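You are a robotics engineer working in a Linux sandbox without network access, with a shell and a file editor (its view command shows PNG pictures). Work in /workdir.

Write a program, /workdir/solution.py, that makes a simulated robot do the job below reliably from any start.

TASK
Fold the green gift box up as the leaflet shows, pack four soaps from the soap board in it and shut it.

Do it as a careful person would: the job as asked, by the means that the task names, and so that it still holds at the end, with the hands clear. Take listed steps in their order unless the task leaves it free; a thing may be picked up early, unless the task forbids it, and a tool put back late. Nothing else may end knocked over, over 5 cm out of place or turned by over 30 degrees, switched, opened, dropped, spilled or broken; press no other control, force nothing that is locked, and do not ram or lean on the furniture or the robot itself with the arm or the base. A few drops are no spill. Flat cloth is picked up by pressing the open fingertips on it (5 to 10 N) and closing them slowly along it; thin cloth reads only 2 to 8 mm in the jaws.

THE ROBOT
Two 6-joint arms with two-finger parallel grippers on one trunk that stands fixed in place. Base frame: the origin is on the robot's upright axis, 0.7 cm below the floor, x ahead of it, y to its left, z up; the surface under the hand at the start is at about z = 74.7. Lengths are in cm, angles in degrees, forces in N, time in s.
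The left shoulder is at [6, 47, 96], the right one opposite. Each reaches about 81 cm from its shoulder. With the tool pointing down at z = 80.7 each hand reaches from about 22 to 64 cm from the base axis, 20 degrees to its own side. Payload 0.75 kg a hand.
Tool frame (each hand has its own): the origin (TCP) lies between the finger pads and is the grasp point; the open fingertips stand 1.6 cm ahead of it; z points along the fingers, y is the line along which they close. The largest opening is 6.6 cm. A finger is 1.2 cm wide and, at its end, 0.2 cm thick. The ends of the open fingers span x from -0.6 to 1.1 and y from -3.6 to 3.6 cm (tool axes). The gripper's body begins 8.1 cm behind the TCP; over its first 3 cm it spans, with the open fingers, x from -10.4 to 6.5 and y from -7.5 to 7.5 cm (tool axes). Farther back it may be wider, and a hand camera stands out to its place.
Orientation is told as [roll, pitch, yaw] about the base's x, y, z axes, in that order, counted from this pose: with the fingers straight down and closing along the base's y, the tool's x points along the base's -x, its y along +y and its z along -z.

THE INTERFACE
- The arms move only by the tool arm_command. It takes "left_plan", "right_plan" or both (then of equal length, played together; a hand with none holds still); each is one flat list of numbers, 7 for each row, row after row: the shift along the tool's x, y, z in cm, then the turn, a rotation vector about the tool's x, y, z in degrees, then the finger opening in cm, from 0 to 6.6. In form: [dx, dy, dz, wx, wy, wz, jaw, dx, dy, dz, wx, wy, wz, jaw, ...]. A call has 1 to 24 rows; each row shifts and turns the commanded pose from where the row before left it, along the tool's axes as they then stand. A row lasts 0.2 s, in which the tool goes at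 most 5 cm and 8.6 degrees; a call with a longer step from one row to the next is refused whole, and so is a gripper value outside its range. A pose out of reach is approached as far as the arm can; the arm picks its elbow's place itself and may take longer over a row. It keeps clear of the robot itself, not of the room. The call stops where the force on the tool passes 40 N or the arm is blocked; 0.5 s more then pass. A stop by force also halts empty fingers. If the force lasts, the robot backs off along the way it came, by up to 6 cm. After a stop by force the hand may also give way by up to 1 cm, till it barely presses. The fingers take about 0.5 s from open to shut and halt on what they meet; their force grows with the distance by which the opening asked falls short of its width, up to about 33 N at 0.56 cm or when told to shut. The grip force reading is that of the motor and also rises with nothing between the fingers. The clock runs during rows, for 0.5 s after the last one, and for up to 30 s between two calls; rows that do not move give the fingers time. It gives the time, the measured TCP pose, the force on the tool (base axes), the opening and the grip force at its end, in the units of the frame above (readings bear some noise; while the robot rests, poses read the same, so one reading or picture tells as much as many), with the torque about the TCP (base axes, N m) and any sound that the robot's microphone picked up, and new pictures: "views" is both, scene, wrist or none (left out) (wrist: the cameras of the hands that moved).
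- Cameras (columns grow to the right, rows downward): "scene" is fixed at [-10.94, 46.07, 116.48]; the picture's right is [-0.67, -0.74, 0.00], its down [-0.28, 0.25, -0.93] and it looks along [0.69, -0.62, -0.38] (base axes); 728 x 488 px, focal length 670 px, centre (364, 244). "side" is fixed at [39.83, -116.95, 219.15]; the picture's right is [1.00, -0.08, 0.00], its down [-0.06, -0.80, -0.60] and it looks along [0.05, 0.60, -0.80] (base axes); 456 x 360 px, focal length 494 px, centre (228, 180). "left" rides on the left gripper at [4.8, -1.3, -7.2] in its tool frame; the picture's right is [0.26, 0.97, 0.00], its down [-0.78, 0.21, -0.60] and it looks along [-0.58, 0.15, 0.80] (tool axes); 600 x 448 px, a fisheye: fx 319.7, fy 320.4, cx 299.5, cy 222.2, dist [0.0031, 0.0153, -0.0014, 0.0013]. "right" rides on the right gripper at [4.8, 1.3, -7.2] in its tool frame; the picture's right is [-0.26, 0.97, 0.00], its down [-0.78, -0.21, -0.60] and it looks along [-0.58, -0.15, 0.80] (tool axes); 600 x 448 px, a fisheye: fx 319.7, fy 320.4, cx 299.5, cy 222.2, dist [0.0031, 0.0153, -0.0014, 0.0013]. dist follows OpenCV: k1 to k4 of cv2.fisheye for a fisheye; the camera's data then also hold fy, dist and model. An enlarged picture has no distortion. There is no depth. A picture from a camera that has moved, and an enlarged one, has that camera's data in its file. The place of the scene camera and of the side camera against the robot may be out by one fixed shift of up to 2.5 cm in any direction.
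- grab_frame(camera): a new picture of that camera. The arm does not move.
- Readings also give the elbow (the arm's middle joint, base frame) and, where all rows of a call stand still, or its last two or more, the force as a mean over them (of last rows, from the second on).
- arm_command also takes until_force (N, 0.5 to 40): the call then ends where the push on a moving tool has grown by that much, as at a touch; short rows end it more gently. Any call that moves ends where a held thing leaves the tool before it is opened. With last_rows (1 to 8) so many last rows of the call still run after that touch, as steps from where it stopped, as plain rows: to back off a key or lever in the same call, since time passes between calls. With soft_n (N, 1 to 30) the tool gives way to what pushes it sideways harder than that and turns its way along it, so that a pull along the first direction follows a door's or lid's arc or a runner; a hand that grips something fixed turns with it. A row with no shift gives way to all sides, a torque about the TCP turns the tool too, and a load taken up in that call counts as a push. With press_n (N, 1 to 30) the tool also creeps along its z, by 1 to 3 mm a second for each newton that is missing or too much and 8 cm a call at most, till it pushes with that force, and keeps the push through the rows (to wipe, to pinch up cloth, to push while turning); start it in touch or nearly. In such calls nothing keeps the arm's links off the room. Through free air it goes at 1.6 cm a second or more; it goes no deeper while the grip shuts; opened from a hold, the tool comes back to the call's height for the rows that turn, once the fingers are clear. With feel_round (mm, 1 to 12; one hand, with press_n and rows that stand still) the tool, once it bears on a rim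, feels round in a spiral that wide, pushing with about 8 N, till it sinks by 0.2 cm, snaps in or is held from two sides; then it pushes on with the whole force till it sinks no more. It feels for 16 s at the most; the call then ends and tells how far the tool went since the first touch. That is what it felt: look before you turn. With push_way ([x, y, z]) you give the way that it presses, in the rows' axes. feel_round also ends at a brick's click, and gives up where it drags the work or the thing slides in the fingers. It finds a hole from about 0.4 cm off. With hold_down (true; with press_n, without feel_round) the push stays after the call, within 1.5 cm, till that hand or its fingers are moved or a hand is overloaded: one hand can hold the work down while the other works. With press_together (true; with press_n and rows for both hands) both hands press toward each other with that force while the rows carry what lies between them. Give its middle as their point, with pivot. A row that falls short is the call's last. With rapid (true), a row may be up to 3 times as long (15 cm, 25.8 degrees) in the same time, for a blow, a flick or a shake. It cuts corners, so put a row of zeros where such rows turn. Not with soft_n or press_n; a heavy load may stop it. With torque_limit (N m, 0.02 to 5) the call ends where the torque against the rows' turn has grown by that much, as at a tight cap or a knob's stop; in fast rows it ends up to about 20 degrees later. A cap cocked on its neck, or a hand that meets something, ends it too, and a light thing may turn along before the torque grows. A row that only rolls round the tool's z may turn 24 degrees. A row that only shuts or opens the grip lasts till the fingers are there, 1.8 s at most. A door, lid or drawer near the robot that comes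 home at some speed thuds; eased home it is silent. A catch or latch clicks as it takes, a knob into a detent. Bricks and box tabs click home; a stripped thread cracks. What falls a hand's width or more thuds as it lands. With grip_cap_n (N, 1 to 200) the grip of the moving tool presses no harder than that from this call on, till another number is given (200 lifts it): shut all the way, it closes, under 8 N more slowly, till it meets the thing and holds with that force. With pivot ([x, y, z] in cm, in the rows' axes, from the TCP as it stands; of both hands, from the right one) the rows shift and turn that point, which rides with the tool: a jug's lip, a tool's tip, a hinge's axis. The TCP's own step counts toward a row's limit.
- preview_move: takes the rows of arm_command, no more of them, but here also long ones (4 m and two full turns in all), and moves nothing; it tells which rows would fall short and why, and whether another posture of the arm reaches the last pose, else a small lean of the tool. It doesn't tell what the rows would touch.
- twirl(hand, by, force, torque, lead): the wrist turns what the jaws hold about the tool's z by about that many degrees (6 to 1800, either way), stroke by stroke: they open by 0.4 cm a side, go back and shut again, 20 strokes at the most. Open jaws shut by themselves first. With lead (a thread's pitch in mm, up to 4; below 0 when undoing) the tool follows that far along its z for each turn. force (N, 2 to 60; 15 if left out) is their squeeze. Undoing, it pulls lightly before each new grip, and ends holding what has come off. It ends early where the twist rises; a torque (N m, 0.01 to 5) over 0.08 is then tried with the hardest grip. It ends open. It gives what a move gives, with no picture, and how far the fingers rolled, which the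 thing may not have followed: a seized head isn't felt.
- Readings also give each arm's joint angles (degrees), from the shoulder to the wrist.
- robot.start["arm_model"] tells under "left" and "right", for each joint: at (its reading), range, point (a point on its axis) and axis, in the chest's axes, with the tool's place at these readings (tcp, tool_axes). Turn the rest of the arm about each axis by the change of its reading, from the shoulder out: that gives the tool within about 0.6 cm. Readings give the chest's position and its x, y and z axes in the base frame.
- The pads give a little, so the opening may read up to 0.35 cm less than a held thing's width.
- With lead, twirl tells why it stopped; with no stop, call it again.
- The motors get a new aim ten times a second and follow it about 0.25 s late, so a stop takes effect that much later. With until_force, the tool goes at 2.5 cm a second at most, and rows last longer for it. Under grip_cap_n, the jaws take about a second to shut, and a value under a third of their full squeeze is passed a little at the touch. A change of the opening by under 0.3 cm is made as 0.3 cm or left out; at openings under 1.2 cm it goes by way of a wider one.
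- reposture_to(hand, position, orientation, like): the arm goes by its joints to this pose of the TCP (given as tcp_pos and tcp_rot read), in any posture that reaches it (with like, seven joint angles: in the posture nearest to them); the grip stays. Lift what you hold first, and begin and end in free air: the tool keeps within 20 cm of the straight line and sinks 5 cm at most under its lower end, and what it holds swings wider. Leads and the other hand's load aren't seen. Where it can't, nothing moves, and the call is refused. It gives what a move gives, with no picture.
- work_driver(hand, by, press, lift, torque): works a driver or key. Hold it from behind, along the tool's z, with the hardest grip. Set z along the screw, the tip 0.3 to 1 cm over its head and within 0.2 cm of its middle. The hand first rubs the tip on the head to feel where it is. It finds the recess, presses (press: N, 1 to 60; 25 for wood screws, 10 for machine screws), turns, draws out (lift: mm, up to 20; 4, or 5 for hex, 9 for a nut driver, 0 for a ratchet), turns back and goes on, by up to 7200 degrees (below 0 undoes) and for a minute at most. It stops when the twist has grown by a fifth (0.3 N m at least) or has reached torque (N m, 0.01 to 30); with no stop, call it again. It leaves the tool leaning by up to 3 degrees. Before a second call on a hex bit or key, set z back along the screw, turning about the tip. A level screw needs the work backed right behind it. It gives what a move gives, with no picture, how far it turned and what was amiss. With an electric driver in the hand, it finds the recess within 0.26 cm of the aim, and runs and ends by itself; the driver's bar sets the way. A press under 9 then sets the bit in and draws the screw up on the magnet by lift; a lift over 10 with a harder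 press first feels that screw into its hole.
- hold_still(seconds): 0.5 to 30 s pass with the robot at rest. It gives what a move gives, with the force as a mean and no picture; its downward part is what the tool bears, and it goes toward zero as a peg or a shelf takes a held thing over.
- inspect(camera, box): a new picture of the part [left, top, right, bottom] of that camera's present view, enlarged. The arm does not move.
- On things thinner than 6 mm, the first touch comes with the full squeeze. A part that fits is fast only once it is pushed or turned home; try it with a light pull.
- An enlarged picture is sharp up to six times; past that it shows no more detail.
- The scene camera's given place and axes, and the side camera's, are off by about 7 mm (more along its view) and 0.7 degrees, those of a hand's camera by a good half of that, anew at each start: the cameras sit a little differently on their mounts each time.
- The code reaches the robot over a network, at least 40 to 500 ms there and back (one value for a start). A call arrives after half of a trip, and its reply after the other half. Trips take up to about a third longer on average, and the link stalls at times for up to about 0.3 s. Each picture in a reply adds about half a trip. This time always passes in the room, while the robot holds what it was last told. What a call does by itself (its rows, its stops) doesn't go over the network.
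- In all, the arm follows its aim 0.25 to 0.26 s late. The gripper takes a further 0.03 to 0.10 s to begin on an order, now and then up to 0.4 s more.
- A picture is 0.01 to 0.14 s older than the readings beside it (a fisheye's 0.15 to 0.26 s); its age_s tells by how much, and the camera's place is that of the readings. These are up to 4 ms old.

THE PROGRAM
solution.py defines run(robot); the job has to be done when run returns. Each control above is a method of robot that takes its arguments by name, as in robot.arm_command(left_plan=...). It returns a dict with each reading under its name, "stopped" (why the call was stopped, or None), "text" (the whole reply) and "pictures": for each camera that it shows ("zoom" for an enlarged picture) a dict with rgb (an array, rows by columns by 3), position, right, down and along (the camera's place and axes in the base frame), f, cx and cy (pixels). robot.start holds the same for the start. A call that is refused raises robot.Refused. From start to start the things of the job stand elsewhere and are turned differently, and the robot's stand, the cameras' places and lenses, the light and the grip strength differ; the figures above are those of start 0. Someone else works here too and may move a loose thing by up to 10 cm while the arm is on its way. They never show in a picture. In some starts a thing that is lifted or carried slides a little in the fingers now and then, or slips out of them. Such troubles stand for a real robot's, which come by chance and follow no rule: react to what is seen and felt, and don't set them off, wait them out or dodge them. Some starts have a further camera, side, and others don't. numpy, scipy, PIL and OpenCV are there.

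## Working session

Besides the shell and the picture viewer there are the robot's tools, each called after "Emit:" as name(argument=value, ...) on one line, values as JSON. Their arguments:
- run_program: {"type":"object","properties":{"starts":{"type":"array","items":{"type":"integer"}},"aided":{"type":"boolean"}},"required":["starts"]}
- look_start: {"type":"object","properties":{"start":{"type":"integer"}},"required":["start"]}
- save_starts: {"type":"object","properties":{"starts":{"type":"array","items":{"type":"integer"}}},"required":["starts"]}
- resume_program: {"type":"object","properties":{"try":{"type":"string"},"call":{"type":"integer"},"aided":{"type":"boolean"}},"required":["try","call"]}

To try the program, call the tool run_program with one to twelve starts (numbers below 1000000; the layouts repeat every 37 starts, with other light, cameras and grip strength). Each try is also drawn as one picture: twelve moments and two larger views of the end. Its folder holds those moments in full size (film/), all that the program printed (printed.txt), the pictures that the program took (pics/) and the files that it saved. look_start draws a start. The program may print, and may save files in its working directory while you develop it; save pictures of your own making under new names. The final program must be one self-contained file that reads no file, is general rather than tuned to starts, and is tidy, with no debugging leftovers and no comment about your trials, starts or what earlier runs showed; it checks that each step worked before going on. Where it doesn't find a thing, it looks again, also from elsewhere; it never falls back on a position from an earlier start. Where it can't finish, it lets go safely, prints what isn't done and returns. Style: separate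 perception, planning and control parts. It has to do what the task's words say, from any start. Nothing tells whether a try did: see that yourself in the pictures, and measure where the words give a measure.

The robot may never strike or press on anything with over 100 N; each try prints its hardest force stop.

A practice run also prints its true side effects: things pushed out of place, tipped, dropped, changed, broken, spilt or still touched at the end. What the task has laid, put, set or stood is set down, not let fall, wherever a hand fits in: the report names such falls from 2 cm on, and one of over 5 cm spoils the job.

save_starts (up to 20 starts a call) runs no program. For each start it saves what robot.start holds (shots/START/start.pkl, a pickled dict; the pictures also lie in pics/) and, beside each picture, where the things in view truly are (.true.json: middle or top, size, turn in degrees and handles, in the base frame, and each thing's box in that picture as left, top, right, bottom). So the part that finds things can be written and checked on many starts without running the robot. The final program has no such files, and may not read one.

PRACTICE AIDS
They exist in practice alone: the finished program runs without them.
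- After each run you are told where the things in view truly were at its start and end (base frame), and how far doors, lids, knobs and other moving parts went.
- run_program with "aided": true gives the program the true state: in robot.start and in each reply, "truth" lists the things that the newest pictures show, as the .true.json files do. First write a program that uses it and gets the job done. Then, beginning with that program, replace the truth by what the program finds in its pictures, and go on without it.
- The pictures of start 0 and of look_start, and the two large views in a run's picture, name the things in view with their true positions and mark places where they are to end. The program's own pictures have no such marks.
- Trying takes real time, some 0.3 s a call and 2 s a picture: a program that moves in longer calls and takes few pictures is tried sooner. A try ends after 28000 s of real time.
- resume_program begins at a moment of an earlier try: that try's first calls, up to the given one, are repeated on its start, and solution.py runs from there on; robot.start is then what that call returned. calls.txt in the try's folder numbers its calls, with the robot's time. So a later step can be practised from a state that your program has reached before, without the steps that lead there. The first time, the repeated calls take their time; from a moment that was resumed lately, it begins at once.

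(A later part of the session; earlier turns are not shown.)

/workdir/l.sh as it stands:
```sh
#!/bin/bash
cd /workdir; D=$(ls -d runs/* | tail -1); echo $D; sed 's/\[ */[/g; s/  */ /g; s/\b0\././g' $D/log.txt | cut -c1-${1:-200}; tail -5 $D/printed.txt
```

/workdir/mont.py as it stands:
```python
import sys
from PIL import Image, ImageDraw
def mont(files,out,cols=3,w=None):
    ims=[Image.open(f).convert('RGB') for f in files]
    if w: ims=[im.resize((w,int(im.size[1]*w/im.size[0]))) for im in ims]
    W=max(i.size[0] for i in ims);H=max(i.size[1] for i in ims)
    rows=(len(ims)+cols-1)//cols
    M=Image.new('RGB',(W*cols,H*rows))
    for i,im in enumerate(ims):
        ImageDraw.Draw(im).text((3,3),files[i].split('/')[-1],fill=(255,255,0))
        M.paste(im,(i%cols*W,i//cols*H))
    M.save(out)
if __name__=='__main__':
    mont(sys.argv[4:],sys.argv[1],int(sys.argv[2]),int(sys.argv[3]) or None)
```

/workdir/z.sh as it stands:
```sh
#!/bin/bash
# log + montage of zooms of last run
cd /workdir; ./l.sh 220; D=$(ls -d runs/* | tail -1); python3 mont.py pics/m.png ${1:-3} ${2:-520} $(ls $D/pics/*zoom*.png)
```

```bash
cd /workdir && ./z.sh 3 480 | grep -v PICK
```

```text
runs/036_start4
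254 over0 l e [.2 .5 -.2] F [2 0 8] gap 4.65 2.0 box[36.2, -21.8, 74.9] 2.0 t0 bw=0 fw=87 iw=75 lbe=79 lfe=89 ls=79 rbe=69 rfe=89 rs=80 wt=13
[-5.79 5.54 6.44]
255 over0 l e [.2 .4 . ] F [1 4 14] gap 4.85 3.8 fw=89 iw=95 lfe=90 ls=80 wt=11
[-5.81 5.45 5.5 ]
256 over0 l e [.2 -. .8] F [1 -1 15] gap 4.25 4.4 fw=90 iw=103 lfe=91 ls=81 rfe=91 rs=81 wt=12
[-5.82 5.43 5.06]
257 up r e [.1 . .2] F [0 0 -5] gap 6.58 .0 iw=106 ls=82 rs=82 wt=14
261 tuck20 r e [.3 .3 1. ] F [0 -1 15] gap 6.47 .1 box[36.1, -20.8, 74.9] 1.0 t0 iw=124 lfe=89 ls=85 rbe=70 rfe=89 rs=85 wt=19
[5.4 2.86 7.04]
262 tuck20 r e [.6 1.1 2.3] F [4 3 32] gap 5.92 .2 box[36.3, -20.6, 75.0] 3.0 t0 iw=125 ls=86 rs=86
[5.53 3.45 6.19]
263 tuck20 r e [.6 1.5 2.6] F [3 4 34] gap 4.53 .0 box[36.4, -20.5, 75.0] 4.0 t1
[5.56 4.11 5.88]
 !! ['left hand out of reach, approached as far as the arm can: row 2 (row 2: the arm would meet the other arm; short by 3.7 cm and 2.0 degrees)']
265 away l e [-4.2 -45.6 -22.5] F [5 -4 -5] gap 4.42 .1 box[36.5, -20.5, 74.9] 4.0 t0 fw=89 iw=123 wt=15
```

```bash
cd /workdir && ls && ls src dev && wc -l src/* dev/*.py
```

```text
__pycache__
dev
geo0.py
l.sh
m.sh
mk.sh
mont.py
pics
r.sh
rect0.py
runs
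shots
solution.py
src
start0
summ.py
top0.py
z.sh
dev:
cal1.pkl
cal1.py
cal2.py
cal3.py
cal4.py
dry.py
e.py
lib0.py
load.py
s.py
x.py

src:
10_geometry.py
20_box.py
30_vision.py
40_room.py
50_arm.py
  171 src/10_geometry.py
  120 src/20_box.py
  199 src/30_vision.py
   81 src/40_room.py
   93 src/50_arm.py
   79 dev/cal1.py
   32 dev/cal2.py
   32 dev/cal3.py
   18 dev/cal4.py
   12 dev/dry.py
   10 dev/e.py
   80 dev/lib0.py
   14 dev/load.py
   93 dev/s.py
  104 dev/x.py
 1138 total
```

```bash
cd /workdir && cat src/10_geometry.py src/20_box.py
```

```text
from collections import namedtuple
from itertools import product

import cv2
import numpy as np
from scipy.spatial import ConvexHull
from scipy.spatial.transform import Rotation

# ======================================================================================
# Geometry (cm and degrees; a pose is a 4 x 4 matrix)
# ======================================================================================

EX, EY, EZ = np.eye(3)
DOWN = np.diag([-1.0, 1.0, -1.0])
HANDS = ("left", "right")


def sind(a):
    return np.sin(np.radians(a))


def cosd(a):
    return np.cos(np.radians(a))


def atand(y, x):
    return np.degrees(np.arctan2(y, x))


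def wrap(a):
    return (a + 180.0) % 360.0 - 180.0


def length(v):
    return np.linalg.norm(v, axis=-1)


def unit(v):
    v = np.asarray(v, float)
    return v / (length(v)[..., None] + 1e-12)


def turn(vector):
    """Rotation matrix of a rotation vector."""
    x, y, z = np.radians(vector)
    angle = (x * x + y * y + z * z) ** 0.5 + 1e-12
    k = np.array([[0, -z, y], [z, 0, -x], [-y, x, 0]]) / angle
    return np.eye(3) + np.sin(angle) * k + (1 - np.cos(angle)) * k @ k


def turn_vector(rotation):
    return Rotation.from_matrix(rotation).as_rotvec(degrees=True)


def pose(rotation=None, place=(0, 0, 0)):
    T = np.eye(4)
    if rotation is not None:
        T[:3, :3] = rotation
    T[:3, 3] = place
    return T


def shift(x=0.0, y=0.0, z=0.0):
    return pose(None, (x, y, z))


def flat_pose(x, y, yaw, z=0.0):
    return pose(turn(EZ * yaw), (x, y, z))


def yaw_of(T):
    return atand(T[1, 0], T[0, 0])


def about(point, vector):
    """The rigid motion that turns by a rotation vector about a point."""
    R = turn(vector)
    return pose(R, np.asarray(point) - R @ point)


def inverse(T):
    return pose(T[:3, :3].T, -T[:3, :3].T @ T[:3, 3])


def apply(T, points):
    return np.asarray(points, float) @ T[:3, :3].T + T[:3, 3]


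def apply_each(poses, points):
    return points @ np.swapaxes(poses[..., :3, :3], -1, -2) + poses[..., None, :3, 3]


def blend(A, B, t):
    R = A[:3, :3] @ turn(turn_vector(A[:3, :3].T @ B[:3, :3]) * t)
    return pose(R, A[:3, 3] * (1 - t) + B[:3, 3] * t)


def separation(A, B):
    """Distance and angle between two poses."""
    cosine = (np.trace(A[:3, :3].T @ B[:3, :3]) - 1) / 2
    return length(A[:3, 3] - B[:3, 3]), np.degrees(np.arccos(np.clip(cosine, -1, 1)))


class Kinematics:
    """One six-joint arm. Joint angles are counted as for the right arm."""

    JOINTS = [0, 1, 3, 4, 5, 6]

    def __init__(self, start, hand):
        model = start["arm_model"][hand]
        points = np.array(model["point"])
        self.sign = np.array([1, 1, 1, 1, 1, 1] if hand == "right" else [-1, 1, 1, -1, 1, -1])
        self.limits = np.sort(np.array(model["range"])[self.JOINTS] * self.sign[:, None])
        self.shoulder = points[1] + np.round(start["chest position"], 1)
        upper = points[3] - points[1]
        self.upper = length(upper)
        self.fore = length(points[5] - points[3])
        self.hand = length(points[5] - model["tcp"])
        heading = model["at"][0] * self.sign[0]
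        self.crook = atand(upper @ turn(EZ * heading)[:, 0], upper[2]) - model["at"][1]

    def links(self, q):
        """Tool pose, elbow, wrist and the six joint axes."""
        waist = turn(EZ * q[0])
        lean = q[1] + self.crook
        elbow = self.shoulder + waist @ [sind(lean), 0, cosd(lean)] * self.upper
        fore = waist @ turn(EY * (q[1] + q[2]))
        wrist = elbow + fore[:, 2] * self.fore
        rolled = fore @ turn(EZ * q[3])
        tool = rolled @ turn(EY * q[4]) @ turn(EZ * q[5])
        axes = np.array([EZ, waist[:, 1], waist[:, 1], fore[:, 2], rolled[:, 1], tool[:, 2]])
        return pose(tool, wrist + tool[:, 2] * self.hand), elbow, wrist, axes

    def forward(self, q):
        return self.links(q)[0]

    def jacobian(self, q):
        """Shift of the TCP and turn of the tool for one degree of each joint."""
        T, elbow, wrist, axes = self.links(q)
        centres = np.array([self.shoulder, self.shoulder, elbow, wrist, wrist, wrist])
        return np.c_[np.radians(np.cross(axes, T[:3, 3] - centres)), axes].T

    def postures(self, poses):
        """Joint angles, with the wrist bent downward, and the reach to spare for any number of poses."""
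        d = poses[..., :3, 3] - poses[..., :3, 2] * self.hand - self.shoulder
        cosine = (length(d) ** 2 - self.upper ** 2 - self.fore ** 2) / (2 * self.upper * self.fore)
        bend = np.degrees(np.arccos(np.clip(cosine, -1, 1)))
        lean = atand(length(d[..., :2]), d[..., 2]) - atand(self.fore * sind(bend), self.upper + self.fore * cosd(bend))
        heading = atand(d[..., 1], d[..., 0])
        x, y, z = np.moveaxis(poses[..., :3, :3], (-2, -1), (0, 1))
        x, y = x * cosd(heading) + y * sind(heading), y * cosd(heading) - x * sind(heading)
        x, z = x * cosd(lean + bend) - z * sind(lean + bend), x * sind(lean + bend) + z * cosd(lean + bend)
        wrist = atand(y[2], x[2]), atand(np.hypot(x[2], y[2]), z[2]), atand(z[1], -z[0])
        q = np.stack([heading, lean - self.crook, bend + self.crook, *wrist], -1)
        return q, self.upper + self.fore - length(d)

    def solve(self, T):
        return self.postures(T)[0]


class Solid:
    """A convex body, given by its corners."""

    def __init__(self, corners):
        self.corners = np.array(list(corners), float)
        self.planes = np.unique(np.round(ConvexHull(self.corners).equations, 3), axis=0)

    def distance(self, points):
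        return (np.tensordot(self.planes[:, :3], points, (1, -1)).T + self.planes[:, 3]).T.max(0)


# ======================================================================================
# The gift box: panels and creases, as they lie in the flat blank
# ======================================================================================
# The box's frame is in the middle of its floor: x runs along the front wall, y towards it.

CARD = 0.3
SIDE_X, EAR_Y, FRONT_Y, WALL = 9.65, 7.82, 8.15, 5.52
INNER_Y, WING_X, FLAP_Y = 14.33, 9.15, -29.0
SOAP = np.array([6.8, 4.4, 2.0])


class Panel:
    """A convex piece of card, hinged to its parent. Its cut edge is an open polyline."""

    def __init__(self, name, parent, pivot, outward, corners, cuts=None):
        self.name, self.parent = name, parent
        self.pivot, self.outward = np.r_[pivot, 0.0], np.r_[outward, 0.0]
        self.axis = np.cross(self.outward, EZ)
        self.corners = np.array(corners, float)
        self.middle = self.corners.mean(0)
        self.normals = self._normals(self.corners, np.roll(self.corners, -1, 0))
        self.bounds = (self.normals * self.corners).sum(1)
        self.cuts = [np.array(c, float) for c in ([corners] if cuts is None else cuts)]

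    def _normals(self, starts, ends):
        normals = unit(ends - starts)[:, ::-1] * [1, -1]
        return normals * np.sign(((starts - self.middle) * normals).sum())

    def outside(self, points):
        """How far points of the panel's plane lie outside its outline."""
        return (points[..., :2] @ self.normals.T - self.bounds).max(-1)

    def rim(self, step):
        """Points along the cut edges and the crease, with their outward directions."""
        points, normals = [], []
        for line in self.cuts + ([self.corners[[-1, 0]]] if self.parent else []):
            for a, b, normal in zip(line, line[1:], self._normals(line[:-1], line[1:])):
                count = int(length(b - a) / step - 0.5)
                points += list(np.linspace(a, b, count + 2)[1:-1])
                normals += [normal] * count
        return np.reshape(points, (-1, 2)), np.reshape(normals, (-1, 2))

    def surface(self, step):
        """Points spread over the panel."""
        low, high = self.corners.min(0) + 0.25, self.corners.max(0) - 0.25
        axes = [np.linspace(a, b, int((b - a) / step + 1.7)) for a, b in zip(low, high)]
        points = np.stack(np.meshgrid(*axes, [0.0]), -1).reshape(-1, 3)
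        return points[self.outside(points) < 0.1]


def make_panels():
    def strip(name, parent, y0, y1, half):
        corners = [(half, y0), (half, y1), (-half, y1), (-half, y0)]
        return Panel(name, parent, (0, y0), (0, np.sign(y1 - y0)), corners, [corners[:2], corners[2:]])

    def mirrored(half):
        return half + [(-x, y) for x, y in half[::-1]]

    top = FRONT_Y + WALL
    inner = [(9.36, INNER_Y), (9.08, 19.68)]
    tabs = [(6.95, 19.68), (6.95, 19.98), (3.8, 19.98), (3.8, 19.68)]
    panels = [
        Panel("floor", None, (0, 0), (0, 1), mirrored([(SIDE_X, -FRONT_Y), (SIDE_X, FRONT_Y)]), []),
        strip("front", "floor", FRONT_Y, top, 9.8),
        strip("top", "front", top, INNER_Y, 9.4),
        Panel("inner", "top", (0, INNER_Y), (0, 1), mirrored(inner), [mirrored(inner + tabs)]),
        strip("back", "floor", -FRONT_Y, -top, 9.6),
        Panel("lid", "back", (0, -top), (0, -1), mirrored([(WING_X, -top), (WING_X, FLAP_Y)]), []),
        Panel("flap", "lid", (0, FLAP_Y), (0, -1), mirrored([(8.62, FLAP_Y), (7.48, -33.5)]))]
    side = np.array([(SIDE_X, -7.85), (15.11, -7.85), (15.11, 7.85), (SIDE_X, 7.85)])
    ear = np.array([(9.97, EAR_Y), (9.97, 13.82), (13.91, 13.82), (14.92, 11.82), (14.92, EAR_Y)])
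    wing = np.array([(WING_X, -14.3), (9.9, -14.42), (10.9, -14.95), (11.86, -16.0), (12.88, -17.6),
                     (13.79, -19.45), (13.79, -26.4), (WING_X, -28.2)])
    for s in (-1, 1):
        panels.append(Panel(("side", s), "floor", (s * SIDE_X, 0), (s, 0), side * [s, 1]))
        panels.append(Panel(("wing", s), "lid", (s * WING_X, -22.9), (s, 0), wing * [s, 1]))
        panels += [Panel(("ear", s, t), ("side", s), (s * 12.45, t * EAR_Y), (0, t), ear * [s, t]) for t in (-1, 1)]
    return {p.name: p for p in panels}


PANELS = make_panels()
CREASES = [name for name in PANELS if name != "floor"]


def lineage(name):
    """The creases between the floor and a panel."""
    return [] if name == "floor" else [name] + lineage(PANELS[name].parent)


class Box:
    """Where the box is and how far each crease is folded."""

    def __init__(self, frame, folds=None):
        self.frame = frame
        self.folds = {**dict.fromkeys(CREASES, 0.0), **(folds or {})}
        self.poses = {"floor": frame}
        for name in CREASES:
            p = PANELS[name]
            self.poses[name] = self.poses[p.parent] @ about(p.pivot, p.axis * self.folds[name])

    def folded(self, folds):
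        return Box(self.frame, {**self.folds, **folds})

    def placed(self, frame):
        return Box(frame, self.folds)

    def surface(self, step, names=PANELS):
        return np.vstack([apply(self.poses[name], PANELS[name].surface(step)) for name in names])

    def hides(self, points, eye):
        """Which points the card hides from an eye."""
        hidden = np.zeros(len(points), bool)
        for name, T in self.poses.items():
            local, viewer = apply(inverse(T), points), apply(inverse(T), eye)
            share = local[:, 2] / (local[:, 2] - viewer[2] + 1e-9)
            crossing = local + share[:, None] * (viewer - local)
            hidden |= (share > 0) & (share < 1) & (PANELS[name].outside(crossing) < 0.15)
        return hidden
```

```bash
cd /workdir && cat src/40_room.py src/50_arm.py
```

```text
# ======================================================================================
# Planning: room for the hands
# ======================================================================================

WIDE, TIP = 6.6, 1.6
FINGER = Solid([*product((-0.4, 0.85), (0, 0.2), (TIP,)), *product((-1.4, 1.4), (1.8,), (-1.5,)),
                *product((-2.8, 2.8), (0.7, 2.7), (-4.8,)), *product((-2, 2), (0.7, 2.7), (-7.4,))])
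HOUSING = [Solid([*product((-1.7, 1.7), (-7.6, 7.6), (-7.3,)), *product((-3, 3), (-7.6, 7.6), (-9.7,))]),
           Solid(product((3.8, 6.5), (-2.6, 2.6), (-6.9, -9.7))),
           Solid(product((-4, 2.5), (-3.8, 3.8), (-9.7, -22))),
           Solid((x, y, z) for y in (-2.1, 2.1) for x, z in ((-10.4, -9.5), (-11.6, -11.8), (-7.3, -13.7), (-4, -11)))]
HOUSING_POINTS = np.vstack([solid.corners for solid in HOUSING])
PLATFORM = Solid(product((-30, 18.3), (-70, 70), (70, 84.3)))


def hand_points(jaws):
    """The corners of the gripper at these openings, in the tool's frame; the fingers come first."""
    one = FINGER.corners + np.asarray(jaws)[..., None, None] * EY / 2
    housing = np.broadcast_to(HOUSING_POINTS, (*np.shape(jaws), *HOUSING_POINTS.shape))
    return np.concatenate([one, one * [1, -1, 1], housing], -2)


def hand_distance(T, jaw, points, fingers=True):
    """How near the gripper comes to any of the points."""
    local = apply(inverse(T), points)
    local = local[length(local - [0, 0, -9]) < 19]
    near = [solid.distance(local).min(initial=5) for solid in HOUSING]
    if fingers:
        local[:, 1] = np.abs(local[:, 1]) - jaw / 2
        near.append(FINGER.distance(local).min(initial=5))
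    return min(near)


Way = namedtuple("Way", "pose jaw wrench", defaults=[np.zeros(6)])
Phase = namedtuple("Phase", "ways step grip touching pause", defaults=[2.5, None, True, 0])


def touch(R, point, finger=0, jaw=0.0, force=(0, 0, 0), squeeze=0.0):
    """The waypoint that puts a fingertip (0: the middle between the two) on a point."""
    lever = R @ [0.25, finger * jaw / 2, TIP]
    return Way(pose(R, point - lever), max(0.0, jaw - squeeze), np.r_[force, np.cross(lever, force)])


def moved(T, way):
    return Way(T @ way.pose, way.jaw, (way.wrench.reshape(2, 3) @ T[:3, :3].T).ravel())


def raised(way, height):
    return Way(shift(z=height) @ way.pose, way.jaw)


def withdrawn(way, distance):
    return Way(way.pose @ shift(z=-distance), way.jaw)


def upright(closing):
    """The tool pointing down, with its fingers closing along a level direction."""
    return np.c_[np.cross(closing, -EZ), closing, -EZ]


def leaning(towards, angle):
    """The turn that tips the wrist towards a level direction."""
    return turn(np.cross(EZ, unit(towards)) * angle)


class Room:
    """The table's height and the things that the hands keep clear of."""

    def __init__(self, table, solids):
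        self.table, self.solids = table, [PLATFORM, *solids]

    def spare(self, kin, poses, jaws):
        """The room that an arm has at each pose, in cm; below 0 it cannot be there."""
        q, reach = kin.postures(poses)
        joints = np.minimum(q - kin.limits[:, 0], kin.limits[:, 1] - q).min(-1)
        points = apply_each(poses, hand_points(jaws))
        housing = points[..., -len(HOUSING_POINTS):, 2].min(-1) - self.table
        return np.min([reach - 0.8, (joints - 6) / 4, (q[..., 4] - 12) / 4, 4 * (housing - 0.5),
                       *(solid.distance(points).min(-1) - 0.3 for solid in self.solids)], 0)


# ======================================================================================
# Control: the arms
# ======================================================================================

class Arm:
    """Turns true tool poses into rows, allowing for encoder offsets, sag and friction.

    A joint trails its command by a fixed play against its last motion. A Kalman filter
    learns that play, the sag and the error of the assumed commanded pose from free moves.
    """

    PLAY = np.array([0.2, 1.15, 0.3, 0.13, 0.32, 0.25])
    SAG = np.array([0.0, 0.55, 0.3, 0.0, 0.0, 0.0])
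    STIFFNESS = np.array([2.5, 7.0, 4.5, 1.2, 2.0, 0.6])
    NOISE = np.array([0.07, 0.17, 0.17, 0.12, 0.17, 0.2])

    def __init__(self, start, hand):
        self.hand = hand
        self.kin = Kinematics(start, hand)
        self.offset = np.zeros(6)
        self.read(start)
        self.aim = self.joints.copy()
        self.jaw = float(np.clip(self.gap, 0, 6.6))
        self.heading = np.zeros(6)
        self.commanded = self.kin.forward(self.joints - self.SAG)
        self.anchor = self.commanded[:3, 3].copy()
        self.state = np.r_[np.zeros(6), self.PLAY, self.SAG]
        self.spread = np.diag(np.r_[[0.2] * 6, self.PLAY * 0.25, 0.05, 0.3, 0.2, 0.1, 0.1, 0.1] ** 2)

    def read(self, reply):
        name = self.hand + "_"
        R = Rotation.from_euler("xyz", reply[name + "tcp_rot"], degrees=True).as_matrix() @ DOWN
        self.reading = pose(R, reply[name + "tcp_pos"])
        q = np.array(reply[name + "joint angles"])[Kinematics.JOINTS] * self.kin.sign
        J = self.kin.jacobian(q)[:3]
        miss = self.reading[:3, 3] - self.kin.forward(q)[:3, 3]
        self.joints = q + J.T @ np.linalg.solve(J @ J.T + 0.01 * np.eye(3), miss)
        self.gap = reply[name + "finger_gap"]
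        self.force = np.array(reply[name + "wrist_force"])

    @property
    def pose(self):
        """Where the tool truly is."""
        return self.kin.forward(self.joints + self.offset)

    @property
    def goal(self):
        """The true pose that the tool was last sent to."""
        return self.kin.forward(self.aim + self.offset)

    def _lag_model(self, q):
        arm = self.kin.forward(q)[:3, 3] - self.anchor
        carry = np.eye(6)
        carry[:3, 3:] = np.radians(np.cross(np.eye(3), arm)).T
        J = self.kin.jacobian(q)
        to_joints = np.linalg.solve(J.T @ J + 1e-3 * np.eye(6), J.T)
        return np.c_[to_joints @ carry, -np.diag(self.heading), np.eye(6)]

    def row(self, q_true, jaw, wrench):
        """The row that brings the joints to these true angles, pushing with a wrench (N, N cm)."""
        q = q_true - self.offset
        J = self.kin.jacobian(q)
        strain = (np.degrees(wrench[:3] @ J[:3]) + wrench[3:] @ J[3:]) / 100 / self.STIFFNESS
        self.heading = np.clip(self.heading + (q - self.aim) / 0.12, -1, 1)
        self.heading = np.clip(self.heading + 2 * strain / (0.25 + 0.25 * self.PLAY), -1, 1)
        self.aim, self.jaw = q, float(np.clip(jaw, 0, 6.6))
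        step = inverse(self.commanded) @ self.kin.forward(q + strain - self._lag_model(q) @ self.state)
        move, spin = step[:3, 3], turn_vector(step[:3, :3])
        move = move * min(1, 4.95 / (length(move) + 1e-9))
        spin = spin * min(1, 8.55 / (length(spin) + 1e-9))
        self.commanded = self.commanded @ pose(turn(spin), move)
        return [float(x) for x in (*move, *spin, self.jaw)]

    def learn(self):
        """Update the lag model after a move that ended in free air."""
        H = self._lag_model(self.aim)
        noise = self.NOISE + self.PLAY * (1 - np.abs(self.heading))
        self.spread += np.diag(np.r_[[0] * 12, self.NOISE * 0.15] ** 2)
        gain = self.spread @ H.T @ np.linalg.inv(H @ self.spread @ H.T + np.diag(noise ** 2))
        self.state += gain @ np.clip(self.joints - self.aim, -4 * noise, 4 * noise)
        self.spread -= gain @ H @ self.spread

    def resynchronise(self):
        """After a stop the commanded pose is known only roughly: start from the readings."""
        self.aim = self.joints.copy()
        self.heading[:] = 0
        self.state[:6] = 0
        self.commanded = self.kin.forward(self.joints - self.state[12:])
        self.anchor = self.commanded[:3, 3].copy()
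        self.spread[:6, :] = self.spread[:, :6] = 0
        self.spread[:6, :6] = np.eye(6)
```

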